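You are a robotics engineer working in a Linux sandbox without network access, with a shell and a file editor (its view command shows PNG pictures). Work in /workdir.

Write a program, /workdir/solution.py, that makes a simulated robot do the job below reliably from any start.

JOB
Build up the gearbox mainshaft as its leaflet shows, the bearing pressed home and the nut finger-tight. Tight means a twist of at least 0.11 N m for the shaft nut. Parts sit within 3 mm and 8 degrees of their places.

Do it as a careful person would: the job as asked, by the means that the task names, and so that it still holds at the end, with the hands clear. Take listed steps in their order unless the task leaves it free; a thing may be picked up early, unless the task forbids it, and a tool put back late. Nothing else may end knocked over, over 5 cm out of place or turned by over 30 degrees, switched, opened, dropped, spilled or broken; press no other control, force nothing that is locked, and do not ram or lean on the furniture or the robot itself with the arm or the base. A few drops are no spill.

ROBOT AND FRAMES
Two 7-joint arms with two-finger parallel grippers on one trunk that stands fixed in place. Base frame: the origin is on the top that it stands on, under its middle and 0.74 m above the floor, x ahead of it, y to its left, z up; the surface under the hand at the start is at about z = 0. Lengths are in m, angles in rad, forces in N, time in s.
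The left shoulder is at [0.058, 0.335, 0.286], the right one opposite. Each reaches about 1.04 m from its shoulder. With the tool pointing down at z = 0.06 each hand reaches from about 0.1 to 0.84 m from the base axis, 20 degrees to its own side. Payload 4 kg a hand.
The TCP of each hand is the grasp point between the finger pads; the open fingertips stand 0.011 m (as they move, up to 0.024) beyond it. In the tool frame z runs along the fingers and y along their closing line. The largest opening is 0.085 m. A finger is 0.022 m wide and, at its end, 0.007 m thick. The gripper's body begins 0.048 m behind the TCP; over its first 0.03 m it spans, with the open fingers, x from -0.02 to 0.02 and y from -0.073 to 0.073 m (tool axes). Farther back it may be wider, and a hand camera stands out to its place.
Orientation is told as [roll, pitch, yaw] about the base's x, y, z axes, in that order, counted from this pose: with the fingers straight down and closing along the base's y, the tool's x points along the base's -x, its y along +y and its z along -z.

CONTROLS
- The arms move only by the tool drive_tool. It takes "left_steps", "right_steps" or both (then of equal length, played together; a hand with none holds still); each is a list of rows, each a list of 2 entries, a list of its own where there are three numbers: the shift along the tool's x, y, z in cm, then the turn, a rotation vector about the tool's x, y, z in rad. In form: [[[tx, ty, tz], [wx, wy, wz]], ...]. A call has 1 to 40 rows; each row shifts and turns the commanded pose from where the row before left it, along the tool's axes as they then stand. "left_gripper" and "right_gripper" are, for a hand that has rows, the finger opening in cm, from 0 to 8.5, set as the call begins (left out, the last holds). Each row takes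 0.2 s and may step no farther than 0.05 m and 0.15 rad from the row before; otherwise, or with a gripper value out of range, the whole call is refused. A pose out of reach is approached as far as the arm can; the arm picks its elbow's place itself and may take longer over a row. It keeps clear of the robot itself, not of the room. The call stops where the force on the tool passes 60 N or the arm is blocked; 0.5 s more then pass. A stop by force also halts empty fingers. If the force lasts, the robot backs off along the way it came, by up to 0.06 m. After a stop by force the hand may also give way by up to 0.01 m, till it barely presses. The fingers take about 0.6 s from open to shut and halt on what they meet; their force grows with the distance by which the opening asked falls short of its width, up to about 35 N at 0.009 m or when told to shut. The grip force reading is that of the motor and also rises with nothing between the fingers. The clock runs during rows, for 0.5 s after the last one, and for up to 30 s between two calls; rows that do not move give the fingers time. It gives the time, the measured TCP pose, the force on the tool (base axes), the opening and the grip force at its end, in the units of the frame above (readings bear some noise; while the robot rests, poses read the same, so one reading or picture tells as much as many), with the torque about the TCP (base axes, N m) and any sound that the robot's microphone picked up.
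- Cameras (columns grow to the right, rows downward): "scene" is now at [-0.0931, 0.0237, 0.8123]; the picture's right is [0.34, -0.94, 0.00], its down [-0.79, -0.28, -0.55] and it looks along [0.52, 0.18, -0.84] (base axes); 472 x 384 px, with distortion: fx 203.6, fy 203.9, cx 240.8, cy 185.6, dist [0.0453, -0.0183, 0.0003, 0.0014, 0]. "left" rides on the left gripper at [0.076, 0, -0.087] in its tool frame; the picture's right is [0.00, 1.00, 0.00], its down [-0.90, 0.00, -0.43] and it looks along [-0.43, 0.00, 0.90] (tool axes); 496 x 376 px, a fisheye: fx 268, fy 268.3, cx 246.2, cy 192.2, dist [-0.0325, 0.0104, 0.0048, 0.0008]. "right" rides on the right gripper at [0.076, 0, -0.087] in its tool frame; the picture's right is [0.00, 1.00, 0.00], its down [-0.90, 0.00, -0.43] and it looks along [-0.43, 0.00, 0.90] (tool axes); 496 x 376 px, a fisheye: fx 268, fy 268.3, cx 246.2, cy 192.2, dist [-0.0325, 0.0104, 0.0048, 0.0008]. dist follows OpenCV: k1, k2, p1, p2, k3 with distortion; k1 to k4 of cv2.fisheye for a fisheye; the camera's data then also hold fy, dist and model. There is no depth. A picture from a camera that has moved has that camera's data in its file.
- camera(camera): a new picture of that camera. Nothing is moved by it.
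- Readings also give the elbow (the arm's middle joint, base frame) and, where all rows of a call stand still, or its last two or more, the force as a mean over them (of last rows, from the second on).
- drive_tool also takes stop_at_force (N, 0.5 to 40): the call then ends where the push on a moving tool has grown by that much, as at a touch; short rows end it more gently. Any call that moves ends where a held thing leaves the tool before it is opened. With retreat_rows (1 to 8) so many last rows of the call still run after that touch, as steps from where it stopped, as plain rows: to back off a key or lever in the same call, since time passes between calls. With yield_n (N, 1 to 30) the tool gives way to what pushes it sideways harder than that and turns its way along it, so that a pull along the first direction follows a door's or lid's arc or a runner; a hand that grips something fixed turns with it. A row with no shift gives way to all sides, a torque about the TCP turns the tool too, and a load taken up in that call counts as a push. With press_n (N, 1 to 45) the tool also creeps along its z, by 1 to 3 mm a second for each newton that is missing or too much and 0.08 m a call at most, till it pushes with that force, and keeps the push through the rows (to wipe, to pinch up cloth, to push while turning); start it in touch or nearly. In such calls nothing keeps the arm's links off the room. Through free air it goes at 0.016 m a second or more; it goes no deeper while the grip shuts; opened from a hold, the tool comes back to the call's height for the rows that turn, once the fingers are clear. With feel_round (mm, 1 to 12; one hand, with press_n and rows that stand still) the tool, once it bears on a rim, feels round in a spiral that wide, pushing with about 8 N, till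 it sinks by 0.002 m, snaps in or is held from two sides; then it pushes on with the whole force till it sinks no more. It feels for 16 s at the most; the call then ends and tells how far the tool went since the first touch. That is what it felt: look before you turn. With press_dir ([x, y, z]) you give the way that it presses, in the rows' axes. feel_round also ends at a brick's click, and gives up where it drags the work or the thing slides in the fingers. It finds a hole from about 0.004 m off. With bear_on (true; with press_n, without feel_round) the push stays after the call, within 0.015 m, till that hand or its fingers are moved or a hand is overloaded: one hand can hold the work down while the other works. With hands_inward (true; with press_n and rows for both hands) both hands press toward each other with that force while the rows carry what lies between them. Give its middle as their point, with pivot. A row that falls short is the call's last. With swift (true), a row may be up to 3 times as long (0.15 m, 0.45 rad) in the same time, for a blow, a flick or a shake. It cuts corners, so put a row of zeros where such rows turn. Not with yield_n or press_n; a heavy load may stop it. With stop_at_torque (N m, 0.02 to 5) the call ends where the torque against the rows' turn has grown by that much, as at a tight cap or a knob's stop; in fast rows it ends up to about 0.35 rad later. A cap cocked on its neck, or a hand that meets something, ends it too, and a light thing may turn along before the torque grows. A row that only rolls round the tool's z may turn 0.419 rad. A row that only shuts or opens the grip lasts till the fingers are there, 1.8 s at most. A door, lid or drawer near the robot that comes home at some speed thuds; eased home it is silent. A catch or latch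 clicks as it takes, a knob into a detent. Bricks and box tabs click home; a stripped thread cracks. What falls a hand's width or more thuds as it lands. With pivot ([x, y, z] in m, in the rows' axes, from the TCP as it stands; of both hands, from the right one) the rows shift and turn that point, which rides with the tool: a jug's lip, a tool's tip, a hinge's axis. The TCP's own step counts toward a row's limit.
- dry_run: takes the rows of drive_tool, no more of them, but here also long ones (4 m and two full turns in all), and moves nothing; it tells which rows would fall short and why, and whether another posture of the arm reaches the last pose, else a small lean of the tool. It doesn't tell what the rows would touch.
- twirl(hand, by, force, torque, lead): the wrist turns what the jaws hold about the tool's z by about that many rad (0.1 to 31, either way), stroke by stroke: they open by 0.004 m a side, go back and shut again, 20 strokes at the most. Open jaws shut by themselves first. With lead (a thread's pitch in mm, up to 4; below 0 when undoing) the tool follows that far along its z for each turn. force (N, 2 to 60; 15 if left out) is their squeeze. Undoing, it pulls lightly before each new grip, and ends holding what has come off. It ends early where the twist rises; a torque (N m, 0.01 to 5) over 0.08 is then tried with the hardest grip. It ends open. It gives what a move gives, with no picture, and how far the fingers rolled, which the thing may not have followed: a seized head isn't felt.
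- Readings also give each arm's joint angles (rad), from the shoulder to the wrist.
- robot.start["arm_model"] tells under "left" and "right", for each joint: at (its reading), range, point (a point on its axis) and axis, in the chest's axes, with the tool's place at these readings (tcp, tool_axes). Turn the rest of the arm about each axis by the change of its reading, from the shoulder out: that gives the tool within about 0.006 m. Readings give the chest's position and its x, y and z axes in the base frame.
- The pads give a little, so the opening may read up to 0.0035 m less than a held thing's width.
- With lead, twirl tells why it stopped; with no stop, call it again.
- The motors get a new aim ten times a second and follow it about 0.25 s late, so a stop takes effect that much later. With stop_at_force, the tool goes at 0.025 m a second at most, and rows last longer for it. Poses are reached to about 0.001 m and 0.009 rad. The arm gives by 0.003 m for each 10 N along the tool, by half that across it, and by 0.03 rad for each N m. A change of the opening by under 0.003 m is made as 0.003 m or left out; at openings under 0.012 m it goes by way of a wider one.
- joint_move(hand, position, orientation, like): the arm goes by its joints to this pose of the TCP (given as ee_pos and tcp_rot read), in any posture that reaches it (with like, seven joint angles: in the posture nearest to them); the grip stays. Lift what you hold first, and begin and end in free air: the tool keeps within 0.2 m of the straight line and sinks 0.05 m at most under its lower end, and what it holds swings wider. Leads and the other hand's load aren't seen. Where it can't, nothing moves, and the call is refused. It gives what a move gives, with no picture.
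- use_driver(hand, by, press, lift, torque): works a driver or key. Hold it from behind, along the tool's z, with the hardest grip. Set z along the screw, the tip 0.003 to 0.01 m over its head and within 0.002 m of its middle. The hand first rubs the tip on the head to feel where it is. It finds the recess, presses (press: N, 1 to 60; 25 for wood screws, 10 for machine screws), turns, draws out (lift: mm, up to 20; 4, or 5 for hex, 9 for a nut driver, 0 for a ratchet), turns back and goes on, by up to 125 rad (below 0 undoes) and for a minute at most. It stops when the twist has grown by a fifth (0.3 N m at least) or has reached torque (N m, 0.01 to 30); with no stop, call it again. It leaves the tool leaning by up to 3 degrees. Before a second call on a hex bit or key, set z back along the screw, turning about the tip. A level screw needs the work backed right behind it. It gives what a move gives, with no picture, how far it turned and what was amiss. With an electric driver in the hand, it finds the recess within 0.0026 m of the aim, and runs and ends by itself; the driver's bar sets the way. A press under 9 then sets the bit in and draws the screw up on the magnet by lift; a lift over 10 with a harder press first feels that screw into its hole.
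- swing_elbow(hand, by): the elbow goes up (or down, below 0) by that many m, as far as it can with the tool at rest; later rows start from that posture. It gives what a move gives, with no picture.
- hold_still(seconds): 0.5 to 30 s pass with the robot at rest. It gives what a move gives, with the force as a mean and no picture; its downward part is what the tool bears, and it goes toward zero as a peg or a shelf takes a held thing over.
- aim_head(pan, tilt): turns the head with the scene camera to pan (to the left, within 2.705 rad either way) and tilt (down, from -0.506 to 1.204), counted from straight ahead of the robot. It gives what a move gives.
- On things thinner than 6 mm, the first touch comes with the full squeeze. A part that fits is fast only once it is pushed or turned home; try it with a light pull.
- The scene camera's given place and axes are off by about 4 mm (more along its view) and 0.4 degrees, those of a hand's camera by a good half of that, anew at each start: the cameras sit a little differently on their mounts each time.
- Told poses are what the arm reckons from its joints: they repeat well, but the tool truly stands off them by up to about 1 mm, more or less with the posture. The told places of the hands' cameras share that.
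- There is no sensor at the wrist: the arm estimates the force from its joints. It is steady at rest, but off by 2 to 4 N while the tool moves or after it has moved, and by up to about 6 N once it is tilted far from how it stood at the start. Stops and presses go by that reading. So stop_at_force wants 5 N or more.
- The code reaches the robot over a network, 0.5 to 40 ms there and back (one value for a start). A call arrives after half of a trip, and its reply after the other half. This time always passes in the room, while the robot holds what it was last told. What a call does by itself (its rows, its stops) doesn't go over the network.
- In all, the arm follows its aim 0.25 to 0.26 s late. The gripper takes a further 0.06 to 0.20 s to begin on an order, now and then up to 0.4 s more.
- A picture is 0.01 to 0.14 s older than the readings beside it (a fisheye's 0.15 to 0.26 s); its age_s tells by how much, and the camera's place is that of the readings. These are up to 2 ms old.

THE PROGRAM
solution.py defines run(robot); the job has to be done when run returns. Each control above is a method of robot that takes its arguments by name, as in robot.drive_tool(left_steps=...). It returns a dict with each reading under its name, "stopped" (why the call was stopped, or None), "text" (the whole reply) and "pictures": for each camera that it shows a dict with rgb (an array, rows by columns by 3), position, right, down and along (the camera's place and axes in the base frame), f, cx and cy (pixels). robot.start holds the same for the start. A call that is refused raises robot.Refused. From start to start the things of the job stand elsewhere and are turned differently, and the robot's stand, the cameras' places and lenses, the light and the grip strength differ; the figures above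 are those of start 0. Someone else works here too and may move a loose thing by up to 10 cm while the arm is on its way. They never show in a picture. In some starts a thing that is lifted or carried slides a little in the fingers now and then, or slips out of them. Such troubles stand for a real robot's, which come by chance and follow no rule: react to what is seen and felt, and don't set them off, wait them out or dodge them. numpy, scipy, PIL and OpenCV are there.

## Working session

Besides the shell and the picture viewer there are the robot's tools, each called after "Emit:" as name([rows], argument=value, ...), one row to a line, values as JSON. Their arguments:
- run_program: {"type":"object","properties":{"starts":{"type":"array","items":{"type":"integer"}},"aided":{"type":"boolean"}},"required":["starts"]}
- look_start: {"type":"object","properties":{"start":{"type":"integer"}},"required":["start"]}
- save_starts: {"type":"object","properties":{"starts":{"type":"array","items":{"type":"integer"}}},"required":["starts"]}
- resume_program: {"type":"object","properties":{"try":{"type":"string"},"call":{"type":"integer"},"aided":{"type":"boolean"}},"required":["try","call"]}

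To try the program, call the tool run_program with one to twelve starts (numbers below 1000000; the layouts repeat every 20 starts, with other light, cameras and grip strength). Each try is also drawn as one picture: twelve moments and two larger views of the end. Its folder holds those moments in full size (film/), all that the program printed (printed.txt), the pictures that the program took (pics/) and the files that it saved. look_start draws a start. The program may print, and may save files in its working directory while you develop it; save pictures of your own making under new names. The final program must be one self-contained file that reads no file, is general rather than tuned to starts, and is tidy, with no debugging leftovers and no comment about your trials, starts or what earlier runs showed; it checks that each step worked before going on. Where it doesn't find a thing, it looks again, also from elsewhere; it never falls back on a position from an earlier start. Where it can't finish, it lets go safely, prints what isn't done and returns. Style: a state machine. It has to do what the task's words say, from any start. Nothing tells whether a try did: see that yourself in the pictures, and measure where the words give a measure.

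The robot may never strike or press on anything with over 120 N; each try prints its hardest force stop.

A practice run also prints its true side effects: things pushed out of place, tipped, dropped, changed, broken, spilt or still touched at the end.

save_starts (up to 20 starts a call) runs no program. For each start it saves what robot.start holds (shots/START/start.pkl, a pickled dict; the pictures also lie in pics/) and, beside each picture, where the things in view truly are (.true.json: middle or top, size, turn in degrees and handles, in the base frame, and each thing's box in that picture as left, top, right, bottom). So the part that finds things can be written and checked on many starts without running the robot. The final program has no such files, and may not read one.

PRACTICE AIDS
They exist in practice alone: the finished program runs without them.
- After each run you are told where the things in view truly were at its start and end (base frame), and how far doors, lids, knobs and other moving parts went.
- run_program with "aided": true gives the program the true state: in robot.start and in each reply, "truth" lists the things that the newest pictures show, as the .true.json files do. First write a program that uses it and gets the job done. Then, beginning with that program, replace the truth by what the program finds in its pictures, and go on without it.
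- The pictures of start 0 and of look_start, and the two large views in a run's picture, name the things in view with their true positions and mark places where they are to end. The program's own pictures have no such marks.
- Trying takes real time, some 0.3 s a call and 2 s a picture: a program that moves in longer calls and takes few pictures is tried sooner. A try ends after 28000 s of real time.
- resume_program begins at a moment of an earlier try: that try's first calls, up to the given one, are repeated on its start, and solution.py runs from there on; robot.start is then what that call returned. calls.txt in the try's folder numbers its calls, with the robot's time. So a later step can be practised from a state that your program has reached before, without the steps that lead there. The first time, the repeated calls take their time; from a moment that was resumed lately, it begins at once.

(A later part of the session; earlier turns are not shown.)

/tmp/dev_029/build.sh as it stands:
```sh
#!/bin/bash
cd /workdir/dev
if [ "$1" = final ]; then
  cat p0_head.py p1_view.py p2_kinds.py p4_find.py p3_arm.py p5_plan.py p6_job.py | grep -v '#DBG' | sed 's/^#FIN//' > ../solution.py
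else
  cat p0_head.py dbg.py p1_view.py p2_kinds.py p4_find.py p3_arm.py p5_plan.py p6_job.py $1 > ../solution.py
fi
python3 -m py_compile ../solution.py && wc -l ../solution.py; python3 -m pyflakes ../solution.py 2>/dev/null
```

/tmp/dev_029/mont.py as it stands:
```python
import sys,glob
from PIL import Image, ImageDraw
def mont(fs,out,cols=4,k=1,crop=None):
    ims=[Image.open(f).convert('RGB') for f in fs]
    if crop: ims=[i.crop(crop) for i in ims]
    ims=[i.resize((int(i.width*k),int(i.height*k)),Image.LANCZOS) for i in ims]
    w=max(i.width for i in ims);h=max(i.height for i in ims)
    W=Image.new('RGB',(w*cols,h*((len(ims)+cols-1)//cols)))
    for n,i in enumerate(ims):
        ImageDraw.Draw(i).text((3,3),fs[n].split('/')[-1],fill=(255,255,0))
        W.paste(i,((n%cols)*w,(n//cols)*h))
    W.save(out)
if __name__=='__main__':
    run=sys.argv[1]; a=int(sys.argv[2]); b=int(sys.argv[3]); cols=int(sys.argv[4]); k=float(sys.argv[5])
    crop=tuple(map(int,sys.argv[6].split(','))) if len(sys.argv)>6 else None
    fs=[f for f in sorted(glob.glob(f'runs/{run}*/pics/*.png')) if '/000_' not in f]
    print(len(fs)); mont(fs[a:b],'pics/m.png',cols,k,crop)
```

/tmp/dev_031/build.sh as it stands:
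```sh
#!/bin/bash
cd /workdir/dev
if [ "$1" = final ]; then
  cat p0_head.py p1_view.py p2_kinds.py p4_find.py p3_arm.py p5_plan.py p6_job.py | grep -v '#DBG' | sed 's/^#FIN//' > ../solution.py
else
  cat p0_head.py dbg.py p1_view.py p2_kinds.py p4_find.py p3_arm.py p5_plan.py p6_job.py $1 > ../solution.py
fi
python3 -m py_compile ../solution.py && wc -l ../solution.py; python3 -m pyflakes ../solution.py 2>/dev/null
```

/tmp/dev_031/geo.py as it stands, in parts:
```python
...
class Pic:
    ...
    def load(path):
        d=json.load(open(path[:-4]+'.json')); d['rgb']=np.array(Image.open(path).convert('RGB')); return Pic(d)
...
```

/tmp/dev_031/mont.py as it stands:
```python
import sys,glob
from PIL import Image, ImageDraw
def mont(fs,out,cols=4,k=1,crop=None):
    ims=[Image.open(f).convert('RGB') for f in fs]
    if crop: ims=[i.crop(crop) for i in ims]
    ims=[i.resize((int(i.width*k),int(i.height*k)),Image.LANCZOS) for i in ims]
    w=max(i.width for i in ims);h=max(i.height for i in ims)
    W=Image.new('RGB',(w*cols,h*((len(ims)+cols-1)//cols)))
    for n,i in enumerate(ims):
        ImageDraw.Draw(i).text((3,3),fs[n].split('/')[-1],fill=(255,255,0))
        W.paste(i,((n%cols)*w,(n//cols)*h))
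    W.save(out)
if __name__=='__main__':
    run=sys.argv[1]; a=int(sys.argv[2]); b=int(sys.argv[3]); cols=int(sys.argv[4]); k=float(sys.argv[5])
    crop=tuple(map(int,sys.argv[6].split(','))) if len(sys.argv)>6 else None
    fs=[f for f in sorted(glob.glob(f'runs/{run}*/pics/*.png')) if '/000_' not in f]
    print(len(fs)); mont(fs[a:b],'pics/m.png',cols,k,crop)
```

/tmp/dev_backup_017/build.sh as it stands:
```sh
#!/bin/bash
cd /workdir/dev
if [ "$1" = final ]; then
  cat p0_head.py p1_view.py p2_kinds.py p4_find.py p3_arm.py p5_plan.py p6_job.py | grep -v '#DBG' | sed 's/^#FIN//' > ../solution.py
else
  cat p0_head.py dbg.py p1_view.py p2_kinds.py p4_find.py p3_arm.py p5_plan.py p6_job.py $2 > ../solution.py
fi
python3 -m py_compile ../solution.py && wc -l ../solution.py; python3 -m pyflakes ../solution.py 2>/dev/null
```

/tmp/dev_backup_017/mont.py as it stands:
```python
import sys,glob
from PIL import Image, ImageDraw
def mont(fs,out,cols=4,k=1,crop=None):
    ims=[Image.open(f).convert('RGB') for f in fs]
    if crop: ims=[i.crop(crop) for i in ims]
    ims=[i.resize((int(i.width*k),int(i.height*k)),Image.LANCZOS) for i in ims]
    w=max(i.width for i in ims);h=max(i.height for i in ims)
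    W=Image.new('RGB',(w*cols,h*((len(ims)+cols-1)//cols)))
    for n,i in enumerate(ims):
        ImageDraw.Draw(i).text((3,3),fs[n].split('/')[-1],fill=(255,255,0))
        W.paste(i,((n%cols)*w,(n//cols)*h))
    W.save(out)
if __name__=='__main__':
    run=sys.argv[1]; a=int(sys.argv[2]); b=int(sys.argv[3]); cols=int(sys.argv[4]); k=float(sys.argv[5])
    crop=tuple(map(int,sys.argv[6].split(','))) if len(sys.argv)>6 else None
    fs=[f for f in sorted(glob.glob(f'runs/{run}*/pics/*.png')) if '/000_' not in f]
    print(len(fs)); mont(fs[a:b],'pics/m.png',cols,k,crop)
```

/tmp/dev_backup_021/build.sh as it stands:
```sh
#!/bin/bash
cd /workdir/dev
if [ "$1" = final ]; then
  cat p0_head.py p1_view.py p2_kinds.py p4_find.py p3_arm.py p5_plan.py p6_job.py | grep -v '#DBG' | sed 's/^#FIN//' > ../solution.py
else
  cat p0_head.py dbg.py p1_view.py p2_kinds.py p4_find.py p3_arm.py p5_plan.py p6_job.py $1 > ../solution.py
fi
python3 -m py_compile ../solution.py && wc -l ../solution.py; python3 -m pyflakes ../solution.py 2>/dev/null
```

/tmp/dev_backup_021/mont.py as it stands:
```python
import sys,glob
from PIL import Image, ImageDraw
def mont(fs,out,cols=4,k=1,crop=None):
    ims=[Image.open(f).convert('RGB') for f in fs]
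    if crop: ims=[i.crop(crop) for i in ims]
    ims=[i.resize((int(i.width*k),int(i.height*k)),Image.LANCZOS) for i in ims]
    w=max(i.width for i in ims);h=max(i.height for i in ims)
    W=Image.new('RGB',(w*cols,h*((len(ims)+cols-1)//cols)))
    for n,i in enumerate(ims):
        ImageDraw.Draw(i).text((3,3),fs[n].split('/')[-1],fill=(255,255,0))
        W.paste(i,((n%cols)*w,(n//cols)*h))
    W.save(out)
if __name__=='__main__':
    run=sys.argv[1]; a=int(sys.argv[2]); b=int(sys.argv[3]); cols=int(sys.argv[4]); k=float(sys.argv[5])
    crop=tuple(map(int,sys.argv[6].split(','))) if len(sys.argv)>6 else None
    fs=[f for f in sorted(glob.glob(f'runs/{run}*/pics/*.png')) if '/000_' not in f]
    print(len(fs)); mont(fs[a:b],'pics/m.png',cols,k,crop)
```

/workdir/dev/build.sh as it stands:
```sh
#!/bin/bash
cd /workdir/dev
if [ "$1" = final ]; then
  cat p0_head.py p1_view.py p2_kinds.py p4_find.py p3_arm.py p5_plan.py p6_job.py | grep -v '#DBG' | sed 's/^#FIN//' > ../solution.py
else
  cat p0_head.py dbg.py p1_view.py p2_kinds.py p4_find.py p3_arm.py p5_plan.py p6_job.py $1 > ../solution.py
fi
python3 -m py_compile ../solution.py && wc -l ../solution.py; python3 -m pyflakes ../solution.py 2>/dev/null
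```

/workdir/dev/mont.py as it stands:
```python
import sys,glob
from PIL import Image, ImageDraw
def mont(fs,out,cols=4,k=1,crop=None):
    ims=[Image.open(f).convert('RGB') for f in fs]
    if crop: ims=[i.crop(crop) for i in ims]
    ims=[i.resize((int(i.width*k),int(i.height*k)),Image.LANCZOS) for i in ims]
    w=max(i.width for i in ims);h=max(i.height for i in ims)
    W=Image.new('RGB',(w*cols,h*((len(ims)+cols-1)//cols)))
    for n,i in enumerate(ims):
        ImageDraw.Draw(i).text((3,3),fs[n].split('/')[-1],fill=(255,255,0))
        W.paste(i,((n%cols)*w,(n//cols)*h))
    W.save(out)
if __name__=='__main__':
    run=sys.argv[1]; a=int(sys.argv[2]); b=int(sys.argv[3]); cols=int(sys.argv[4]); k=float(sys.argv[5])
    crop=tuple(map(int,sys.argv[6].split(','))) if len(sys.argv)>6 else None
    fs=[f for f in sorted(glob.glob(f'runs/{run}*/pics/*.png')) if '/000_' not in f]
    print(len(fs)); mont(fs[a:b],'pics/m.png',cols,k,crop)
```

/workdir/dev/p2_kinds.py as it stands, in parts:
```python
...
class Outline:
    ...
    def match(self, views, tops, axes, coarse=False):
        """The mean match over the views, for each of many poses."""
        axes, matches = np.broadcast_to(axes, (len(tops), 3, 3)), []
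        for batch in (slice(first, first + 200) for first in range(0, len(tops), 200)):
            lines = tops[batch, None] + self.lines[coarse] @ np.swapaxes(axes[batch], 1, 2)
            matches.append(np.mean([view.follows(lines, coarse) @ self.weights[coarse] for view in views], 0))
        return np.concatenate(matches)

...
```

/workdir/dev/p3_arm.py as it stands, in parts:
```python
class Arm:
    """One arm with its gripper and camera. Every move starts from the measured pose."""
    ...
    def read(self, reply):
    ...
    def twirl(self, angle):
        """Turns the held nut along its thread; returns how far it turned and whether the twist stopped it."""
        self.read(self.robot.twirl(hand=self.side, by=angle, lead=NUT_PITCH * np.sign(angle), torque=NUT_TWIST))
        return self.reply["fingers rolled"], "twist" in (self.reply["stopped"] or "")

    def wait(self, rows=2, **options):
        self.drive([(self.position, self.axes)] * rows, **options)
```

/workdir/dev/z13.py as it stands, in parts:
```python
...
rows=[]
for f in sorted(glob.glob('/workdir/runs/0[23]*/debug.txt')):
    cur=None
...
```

```bash
cd /workdir; python3 - <<'EOF'
import sys,glob,json
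sys.path.insert(0,'dev')
from mont import mont
fs=[f for f in sorted(glob.glob('runs/042_start263/pics/*.png')) if '/000_' not in f]
cam=[l.split() for l in open('runs/042_start263/calls.txt') if 'camera' in l]
sel=[]
for f,c in zip(fs,cam):
    if int(c[0]) in (117,121,132,134,136,138,141,143,145,147,152,156): sel.append(f); j=json.load(open(f[:-3]+'json')); print(c[:2],f[-14:],j.get('position'))
mont(sel,'pics/m.png',4,0.75)
EOF
```

```text
['117', '181.4'] s/140_left.png [0.3595, 0.2482, 0.158]
['121', '184.0'] s/144_left.png [0.4234, 0.2858, 0.185]
['132', '197.6'] s/157_left.png [0.2746, 0.4875, 0.3767]
['134', '199.9'] s/159_left.png [0.4766, 0.4891, 0.3958]
['136', '202.5'] s/161_left.png [0.4769, 0.2022, 0.396]
['138', '204.8'] s/163_left.png [0.2741, 0.2026, 0.3775]
['141', '213.0'] /167_right.png [0.2744, -0.0855, 0.3776]
['143', '215.4'] /169_right.png [0.4768, -0.0858, 0.3955]
['145', '218.1'] /171_right.png [0.4761, -0.3714, 0.3965]
['147', '220.3'] /174_right.png [0.3154, -0.3823, 0.3783]
['152', '238.4'] s/180_left.png [0.3585, 0.249, 0.1596]
['156', '240.8'] s/184_left.png [0.3202, 0.3126, 0.1835]
```

View /workdir/pics/m.png

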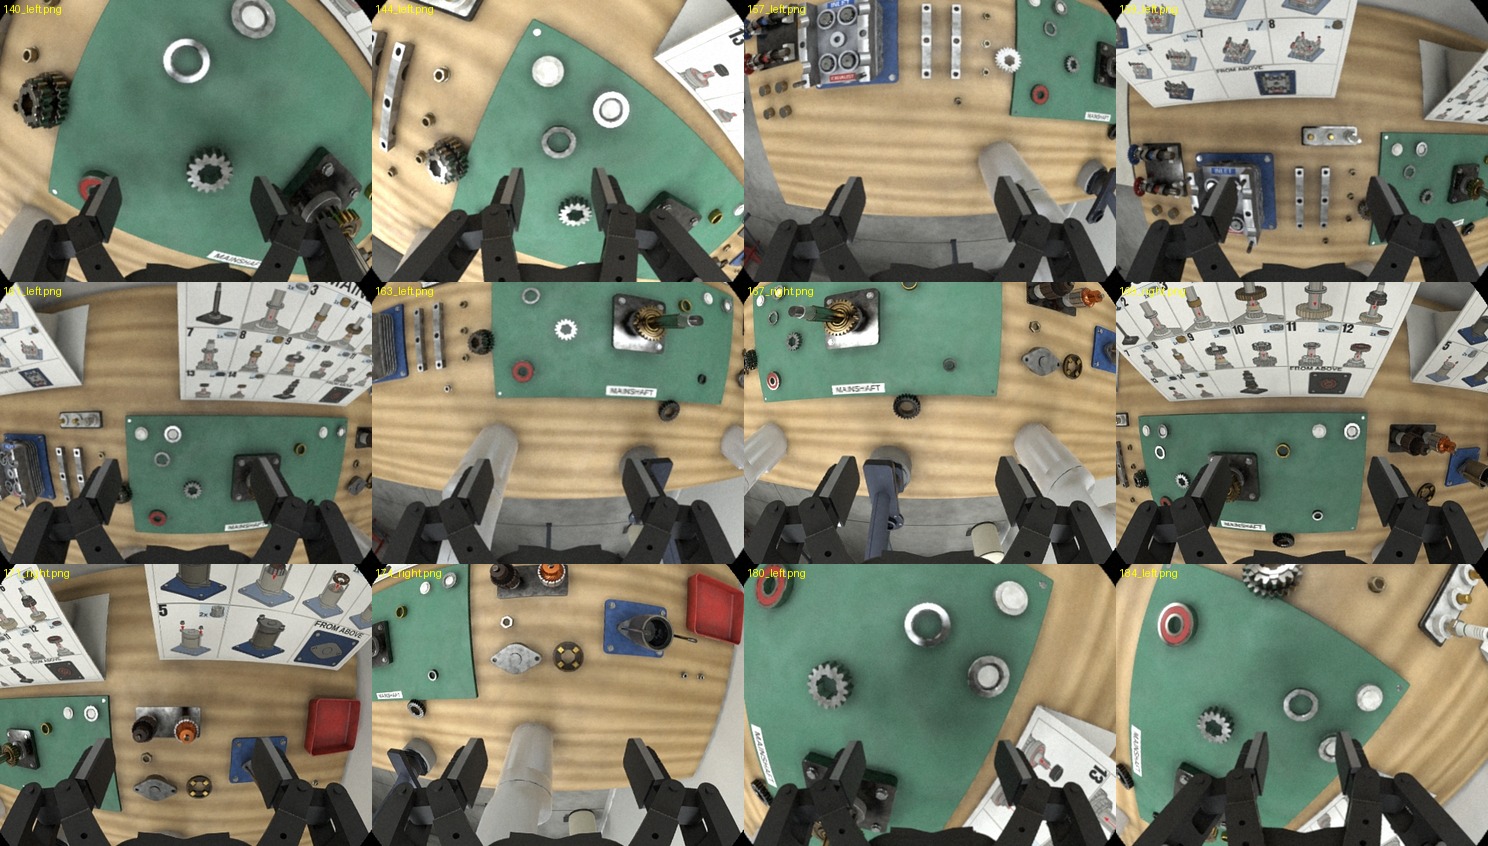

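```bash
cd /workdir; python3 - <<'EOF'
import sys,glob,json
sys.path.insert(0,'dev')
from mont import mont
fs=[f for f in sorted(glob.glob('runs/042_start263/pics/*.png')) if '/000_' not in f]
cam=[l.split() for l in open('runs/042_start263/calls.txt') if 'camera' in l]
sel=[]
for f,c in zip(fs,cam):
    if int(c[0]) in (235,239,252,254,256,258,261,263,265,267,271,275): sel.append(f); j=json.load(open(f[:-3]+'json')); print(c[:2],f[-14:],j.get('position'))
mont(sel,'pics/m.png',4,0.75)
EOF
```

```text
['235', '358.0'] /270_right.png [0.4089, -0.1816, 0.1661]
['239', '360.7'] /274_right.png [0.4637, -0.2402, 0.1915]
['252', '376.7'] /288_right.png [0.2744, -0.2064, 0.3787]
['254', '379.0'] /290_right.png [0.4765, -0.2075, 0.3957]
['256', '381.2'] /292_right.png [0.4755, -0.03, 0.3955]
['258', '383.5'] /294_right.png [0.2739, -0.0314, 0.3775]
['261', '392.3'] s/298_left.png [0.276, 0.147, 0.3775]
['263', '394.6'] s/300_left.png [0.4765, 0.1479, 0.3952]
['265', '396.8'] s/302_left.png [0.4769, 0.3231, 0.397]
['267', '399.0'] s/304_left.png [0.3221, 0.3181, 0.377]
['271', '412.5'] s/308_left.png [0.4102, 0.2266, 0.1672]
['275', '414.8'] s/313_left.png [0.4757, 0.263, 0.1909]
```

View /workdir/pics/m.png

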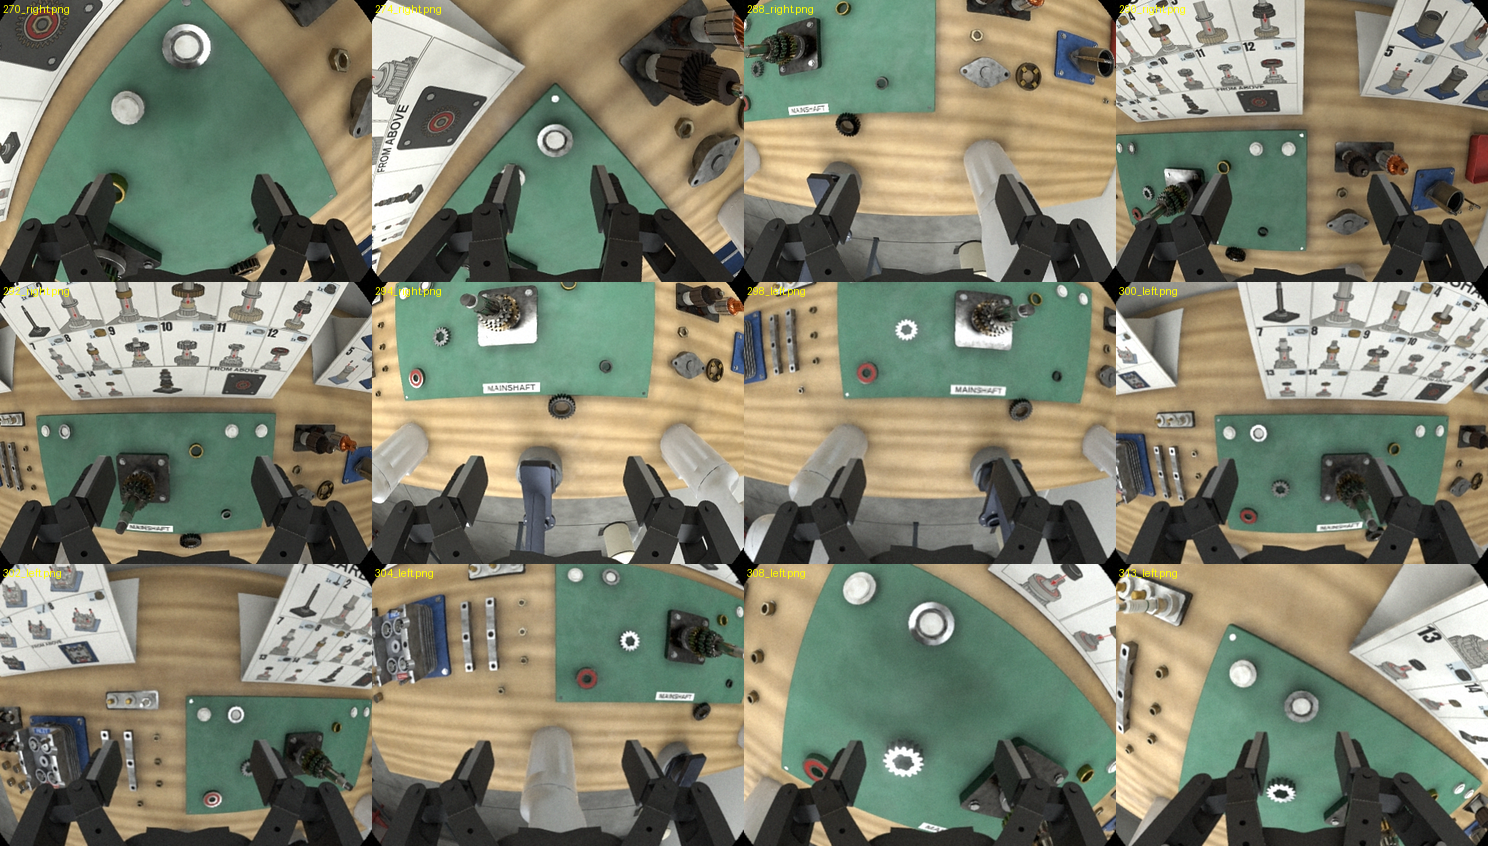

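```bash
cd /workdir/runs; grep -h "^ *! " */debug.txt | cut -c1-200 | sed 's/\[[^]]*\]//' | sed 's/[0-9.]\+/N/g' | sort | uniq -c | sort -rn | head -12; grep -l "slipped out of" */debug.txt | tr '\n' ' ' | sed 's/\/debug.txt//g; s/_start/_/g'
```

```text
    470      !   ['left hand out of reach, approached as far as the arm can: row N (row N: joint N at its end (N is at the shoulder); short by N m and N rad)']
     52      !   ['heard: thud']
     50      !   ['heard: snap']
     47      !  stopped in row N (left hand): the held thing left the tool; the commanded pose is now the measured one []
     35      !  stopped in row N (left hand): it sank and bears again, or is held from two sides; the commanded pose is now the measured one []
     32      !   ['right hand out of reach, approached as far as the arm can: row N (row N: joint N at its end (N is at the shoulder); short by N m and N rad)']
     26      !  stopped in row N (left hand): the held thing left the tool; the commanded pose is now the measured one ['heard: thud']
     11      !  stopped in row N (right hand): the held thing left the tool; the commanded pose is now the measured one []
      9      !   ['left hand out of reach, approached as far as the arm can: row N (row N: the arm would meet the other arm; short by N m and N rad)']
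      7      !  stopped in row N (right hand): the held thing left the tool; the commanded pose is now the measured one ['heard: thud']
      7      !   ['left hand out of reach, approached as far as the arm can: row N (row N: joint N, N at its end (N is at the shoulder); short by N m and N rad)']
      6      !   ['right hand out of reach, approached as far as the arm can: row N (row N: the arm would meet the other arm; short by N m and N rad)']
018_60 018_61 018_63 018_67 019_82 019_83 023_121 023_130 023_133 024_144 024_152 024_155 025_160 025_162 025_179 028_180 028_187 030_180 030_183 030_189 030_191 030_194 031_180 031_189 035_223 035_230 036_223 036_230 036_235 037_230 037_241 037_244 037_245 038_230 038_241 038_247 038_248 038_249 038_250 039_251 039_252 039_253 039_254 039_255 039_256 
```

```bash
cd /workdir/runs; python3 - <<'EOF'
import re,glob
import numpy as np
rows=[]
for f in sorted(glob.glob('*/debug.txt')):
    L=[l for l in open(f) if 'SLID' not in l]
    for i,l in enumerate(L):
        if 'held thing left' in l:
            p=np.array(re.search(r'\[([^]]*)\]',l).group(1).split(),float)
            j=i
            while not L[j].startswith('['): j-=1
            head=L[j]; step=re.match(r'\[(\d+) ([^]]*)\] (\w+)',head)
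            k=j
            while k>0 and not L[k].strip().startswith('grasp'): k-=1
            g=np.array(re.search(r'\[([^]]*)\]',L[k]).group(1).split(),float)
            nxt=None
            for m in range(i+1,len(L)):
                if L[m].strip().startswith('grasp'): last=np.array(re.search(r'\[([^]]*)\]',L[m]).group(1).split(),float)
                if L[m].strip().startswith('look'): look=L[m]
                if L[m].strip().startswith('closed') and 'hold' in L[m]: nxt=last; break
                if L[m].startswith('[') and not L[m].startswith('['+step.group(1)+' '): break
            tilt=re.search(r'tilt (\d+)',look).group(1) if nxt is not None else None
            rows.append((p[2]-g[2],f[:12],step.group(2)[:12],step.group(3),round(float(np.linalg.norm((p-g)[:2])),2),None if nxt is None else round(float(np.linalg.norm((nxt-p)[:2])),3),tilt))
rows.sort()
from collections import Counter
print(Counter(r[3] for r in rows))
for lo,hi in((0,0.04),(0.04,0.09),(0.09,0.16),(0.16,0.4)):
    R=[r for r in rows if lo<=r[0]<hi]
    print(lo,hi,len(R),' '.join(f"{r[2].split()[0][:4]}:{r[5]}" for r in R))
EOF
```

```text
Traceback (most recent call last):
  File "<stdin>", line 10, in <module>
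IndexError: list index out of range
```

```bash
cd /workdir/runs; cat > /tmp/falls.py <<'EOF'
import re,glob
import numpy as np
rows=[]
vec=lambda l: np.array(re.search(r'\[([^]]*)\]',l).group(1).split(),float)
for f in sorted(glob.glob('*/debug.txt')):
    L=[l for l in open(f) if 'SLID' not in l]
    for i,l in enumerate(L):
      try:
        if 'held thing left' in l:
            p=vec(l)
            j=i
            while not L[j].startswith('['): j-=1
            head=L[j]; step=re.match(r'\[(\d+) ([^]]*)\] (\w+)',head)
            k=j
            while k>0 and not L[k].strip().startswith('grasp'): k-=1
            g=vec(L[k]); nxt=None
            for m in range(i+1,len(L)):
                if L[m].strip().startswith('grasp'): last=vec(L[m])
                if L[m].strip().startswith('look'): look=L[m]
                if L[m].strip().startswith('closed') and 'hold' in L[m]: nxt=last; break
                if L[m].startswith('[') and not L[m].startswith('['+step.group(1)+' '): break
            rows.append((p[2]-g[2],f[:12],step.group(2)[:12],step.group(3),round(float(np.linalg.norm((p-g)[:2])),2),None if nxt is None else int(1000*np.linalg.norm((nxt-p)[:2]))))
      except Exception as e: pass
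rows.sort()
from collections import Counter
print(Counter(r[3] for r in rows))
for lo,hi in((-1,0.04),(0.04,0.09),(0.09,0.16),(0.16,0.4)):
    R=[r for r in rows if lo<=r[0]<hi]
    print(lo,hi,len(R),' '.join(f"{r[2].split()[0][:4]}:{r[5]}" for r in R))
EOF
python3 /tmp/falls.py
```

```text
Counter({'take': 48, 'aim': 24, 'set_down': 16, 'press': 1, 'thread': 1})
-1 0.04 12 shaf:73 doub:39 doub:16 doub:31 doub:51 doub:37 doub:33 shaf:1 doub:25 thru:6 doub:55 bron:13
0.04 0.09 39 doub:220 smal:5 doub:64 smal:7 doub:23 smal:2 doub:17 thru:1 ball:1 ball:11 smal:19 thru:0 doub:43 thru:2 blac:0 larg:1 thru:264 smal:2 doub:17 thru:13 ball:38 smal:4 thru:120 ball:2 doub:29 doub:2 doub:2 doub:17 larg:1 doub:2 thru:38 larg:1 thru:4 doub:118 ball:53 larg:2 doub:109 ball:1 blac:1
0.09 0.16 2 bron:18 doub:114
0.16 0.4 37 doub:116 doub:81 doub:114 bron:None ball:None shaf:157 shaf:8 doub:43 thru:None doub:61 doub:None doub:None doub:19 blac:7 thru:76 doub:134 thru:38 doub:72 doub:None doub:231 thru:9 doub:362 thru:17 thru:156 thru:191 doub:318 bron:9 thru:22 bron:7 ball:24 thru:56 smal:15 smal:12 thru:72 larg:25 larg:9 shaf:561
```

```bash
cd /workdir/runs/042_start265; tail -42 calls.txt | awk '{printf "%s:%s:%s  ", $1,$2,$4}'; echo; cd /workdir; python3 - <<'EOF'
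import sys,glob,json
sys.path.insert(0,'dev')
from mont import mont
fs=[f for f in sorted(glob.glob('runs/042_start265/pics/*.png')) if '/000_' not in f]
mont(fs[-6:],'pics/m.png',3,0.9)
EOF
```

```text
560:789.0:dry_run  561:789.1:dry_run  562:790.4:drive_tool  563:790.4:camera  564:790.8:dry_run  565:791.9:drive_tool  566:793.0:drive_tool  567:794.3:drive_tool  568:795.4:drive_tool  569:796.5:drive_tool  570:797.9:drive_tool  571:799.4:drive_tool  572:799.5:dry_run  573:802.4:drive_tool  574:802.4:camera  575:803.5:drive_tool  576:803.5:camera  577:804.9:drive_tool  578:806.0:drive_tool  579:807.5:drive_tool  580:814.0:drive_tool  581:848.5:twirl  582:849.4:drive_tool  583:890.7:twirl  584:891.8:drive_tool  585:893.6:drive_tool  586:898.4:drive_tool  587:899.5:drive_tool  588:905.6:drive_tool  589:940.8:twirl  590:942.1:drive_tool  591:986.2:twirl  592:987.1:drive_tool  593:1013.3:twirl  594:1014.2:drive_tool  595:1025.8:twirl  596:1026.7:drive_tool  597:1027.7:drive_tool  598:1027.7:dry_run  599:1031.2:drive_tool  600:1031.2:camera  601:1037.4:drive_tool  
```

View /workdir/pics/m.png

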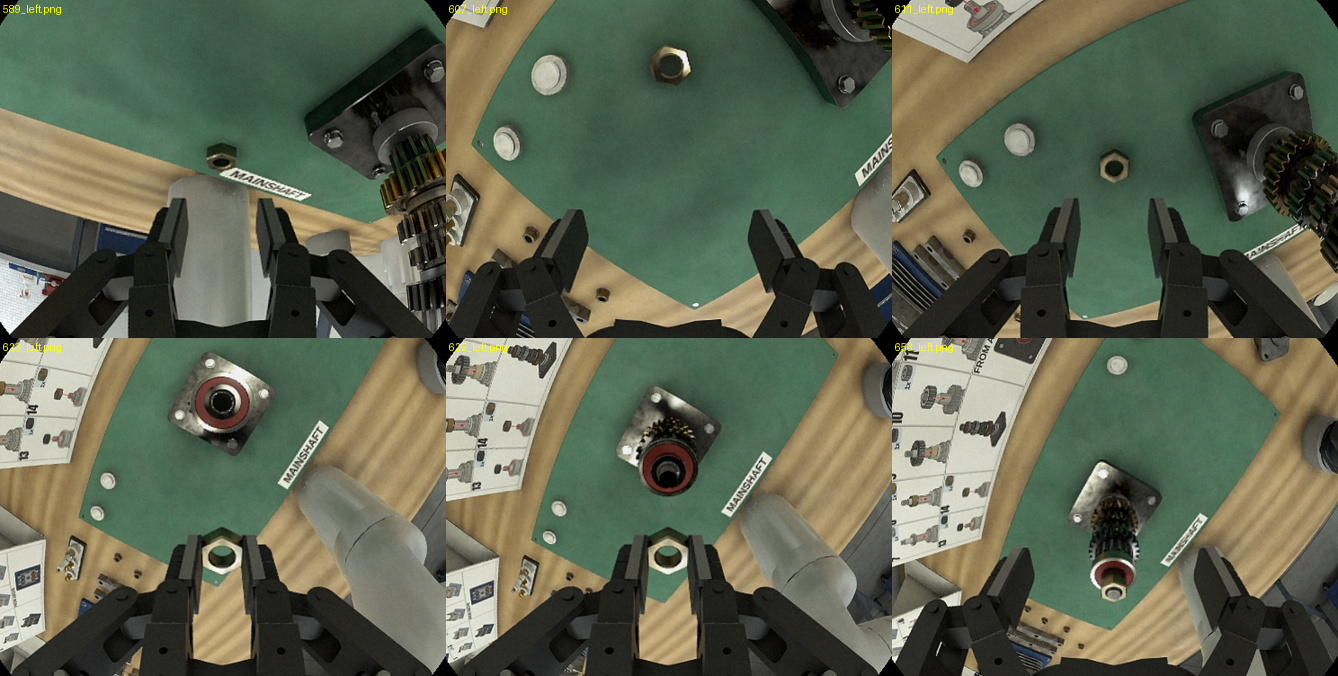

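```bash
cd /workdir/dev; cat > t_tw.py <<'EOF'


def run(robot):
    arm = Arm.__new__(Arm); arm.robot, arm.side, arm.sign, arm.roll_sense = robot, 'left', 1, 1
    arm.read(robot.start); print(arm.position, arm.opening, robot.start['text'][:300])
    for i in range(1):
        print(arm.twirl(9), arm.position, arm.opening); print(arm.reply['text'][:900])
        print([ (t['centre'],t['tilt'],t.get('yaw')) for t in robot.camera(camera='left').get('truth',[]) if t['name']=='shaft nut'])
    arm.wait(); print(arm.position, arm.opening)
EOF
./build.sh t_tw.py
```

```text
1569 ../solution.py
```

Emit:
resume_program(try="042_start265", call=582, aided=true)

```text
start 265: the program crashed; ended at 892 s after 3 calls; force stops 0; side effects: none; picture: runs/043_start265/film.png
truly, at the start (base frame, m): thrust collar middle [0.262, 0.487, 0.015], turned -112.0 degrees; bronze bush middle [0.343, 0.193, 0.02], turned 116.0 degrees; large golden gear middle [0.139, 0.516, 0.019], turned -94.0 degrees; thrust collar middle [0.36, 0.473, 0.022], turned -90.0 degrees; double sliding gear middle [0.31, 0.594, 0.022], turned 3.0 degrees; thrust collar middle [0.36, 0.127, 0.022], turned -90.0 degrees; bronze bush middle [0.156, 0.051, 0.02], turned -14.0 degrees; black gear middle [0.232, 0.123, 0.019], turned 71.0 degrees; small splined gear middle [0.223, 0.411, 0.019], turned 77.0 degrees; thrust collar middle [0.315, 0.067, 0.015], turned -84.0 degrees; seal sleeve middle [0.493, 0.009, 0.005], turned -159.0 degrees; ball bearing middle [0.373, 0.379, 0.018], turned -130.0 degrees; shaft nut middle [0.153, 0.372, 0.018], turned -27.0 degrees; spark plug middle [0.387, 0.642, 0.048], turned -90.0 degrees; dowel pin middle [0.387, 0.68, 0.021], turned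 -90.0 degrees; burnt armature middle [0.34, -0.054, 0.06], turned -90.0 degrees
truly, at the end (base frame, m): thrust collar middle [0.265, 0.3, 0.082], turned -109.0 degrees; large golden gear middle [0.264, 0.3, 0.071], turned 146.0 degrees; double sliding gear middle [0.265, 0.3, 0.102], turned 151.0 degrees; thrust collar middle [0.265, 0.3, 0.157], turned -120.0 degrees; black gear middle [0.266, 0.3, 0.132], turned 120.0 degrees; small splined gear middle [0.265, 0.3, 0.147], turned 150.0 degrees; seal sleeve middle [0.265, 0.3, 0.178], turned -75.0 degrees; ball bearing middle [0.265, 0.3, 0.167], turned -115.0 degrees; shaft nut middle [0.265, 0.3, 0.193], turned -11.0 degrees; gearbox mainshaft middle [0.265, 0.3, 0.104], turned -90.0 degrees; mainshaft leaflet middle [0.549, 0.28, 0.133], turned -87.0 degrees; starter motor leaflet middle [0.559, -0.285, 0.133], turned -90.0 degrees; new armature middle [0.34, -0.126, 0.06], turned -90.0 degrees; starter case middle [0.255, -0.285, 0.071], turned -90.0 degrees; carrier nut middle [0.302, 0.614, 0.006], turned -95.0 degrees; carrier nut middle [0.255, 0.63, 0.006], turned -90.0 degrees
[0.266 0.301 0.215] 0.0331 t: 848.1
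left_ee_pos: [0.2659, 0.3009, 0.2148]
left_tcp_rot: [-0.009, -0.003, -0.616]
left_contact_force: [1.3, 0.9, -0.7]
left_torque: [-0.04, 0.07, 0.15]
left_finger_gap: 0.0331
left_grasp_force: 0.0
left_joint angles: [-0.813, 1.107, -2.239, 2.276, 0.785, 1.693, 2.077]
left_elbow: [0.3059, 0.613,
(9.006, False) [0.265 0.3   0.212] 0.0331
t: 891.3
left_ee_pos: [0.2653, 0.3002, 0.2123]
left_tcp_rot: [-0.019, 0.007, -0.2]
left_contact_force: [0.4, 2.1, -0.6]
left_mean force: [0.33, 2.04, -0.61]
left_torque: [-0.37, -0.12, 0.13]
left_finger_gap: 0.0331
left_grasp_force: 0.2
left_joint angles: [-0.853, 1.079, -2.203, 2.278, 0.785, 1.641, 1.716]
left_elbow: [0.291, 0.6181, 0.489]
right_ee_pos: [0.3893, -0.2797, 0.3804]
right_tcp_rot: [0.002, 0.0, -2.977]
right_contact_force: [-2.1, 0.4, -0.9]
right_mean force: [-2.02, 0.4, -0.93]
right_torque: [-0.03, -0.31, -0.03]
right_finger_gap: 0.0851
right_grasp_force: 0.0
right_joint angles: [0.696, 0.035, 0.576, 1.593, -0.017, 1.518, 0.045]
right_elbow: [0.0778, -0.3229, 0.7061]
chest position: [-0.0001, -0.0001, 0.2857]
chest axes: [[1.0, 0.0, 0.0], [0.0, 1.0, 0.0], [0.0, 0.0, 1.0]]
head pan, tilt: [0.353, 1.051]
fingers rolled: 9.006
strokes: 4
[([0.265, 0.3, 0.193], 0, -11.0)]
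Traceback (most recent call last):
  File "solution.py", line 1569, in run
    arm.wait(); print(arm.position, arm.opening)
    ~~~~~~~~^^
  File "solution.py", line 828, in wait
    self.drive([(self.position, self.axes)] * rows, **options)
    ~~~~~~~~~~^^^^^^^^^^^^^^^^^^^^^^^^^^^^^^^^^^^^^^^^^^^^^^^^
  File "solution.py", line 809, in drive
    heard(self)  #DBG
    ~~~~~^^^^^^
  File "solution.py", line 84, in heard
    h=JOB[0].hold; t=h and arm is JOB[0].arm and nearest(h.kind.name,arm.position)
      ^^^^^^^^^^^
AttributeError: 'NoneType' object has no attribute 'hold'
```

```bash
cd /workdir; cp dev/good_041.py solution.py; ls shots | tr '\n' ' '; python3 - <<'EOF'
import json,glob
for s in range(20):
    out=set()
    for f in glob.glob(f'shots/{s}/pics/*.true.json'):
        j=json.load(open(f))
        T=j if isinstance(j,list) else j.get('things',j)
        for t in T:
            if 'mainshaft' in t['name']: out.add((t['name'][:12],tuple(t['centre']),t.get('yaw')))
    print(s,sorted(out))
EOF
```

```text
0 1 10 11 12 13 14 15 16 17 18 19 2 3 4 5 6 7 8 9 0 []
1 []
2 [('gearbox main', (0.365, 0.0, 0.104), -90.0)]
3 [('mainshaft le', (0.571, -0.001, 0.133), -90.0)]
4 []
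5 []
6 [('gearbox main', (0.315, 0.2, 0.104), -90.0)]
7 []
8 [('mainshaft le', (0.562, -0.028, 0.133), -90.0)]
9 []
10 []
11 [('gearbox main', (0.315, 0.25, 0.104), -90.0)]
12 []
13 []
14 []
15 []
16 []
17 []
18 [('mainshaft le', (0.618, 0.082, 0.133), -88.0)]
19 [('gearbox main', (0.315, 0.05, 0.104), -90.0)]
```

```bash
cd /workdir/dev; export OMP_NUM_THREADS=1; python3 - <<'EOF'
import pickle,glob,re
for d in sorted(glob.glob('../runs/*')):
    s=int(re.search(r'start(\d+)',d).group(1))
    if s%20!=5: continue
    try: L=pickle.load(open(d+'/log.pkl','rb'))
    except Exception as e: continue
    seq=[]
    for e in L:
        for t in (e.get('truth') or []) if isinstance(e,dict) else []:
            if t['name']=='mainshaft leaflet':
                v=(tuple(t['centre']),t.get('yaw'))
                if not seq or seq[-1][0]!=v: seq.append((v,e.get('state'),e.get('step')))
    if seq: print(d,seq)
EOF
```

```text
../runs/013_start45 [(((0.549, 0.28, 0.133), -87.0), None, None)]
../runs/018_start65 [(((0.549, 0.281, 0.133), -87.0), 'survey', 0)]
../runs/025_start165 [(((0.549, 0.28, 0.133), -87.0), 'survey', 0)]
../runs/037_start245 [(((0.549, 0.28, 0.133), -87.0), 'survey', 0)]
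```

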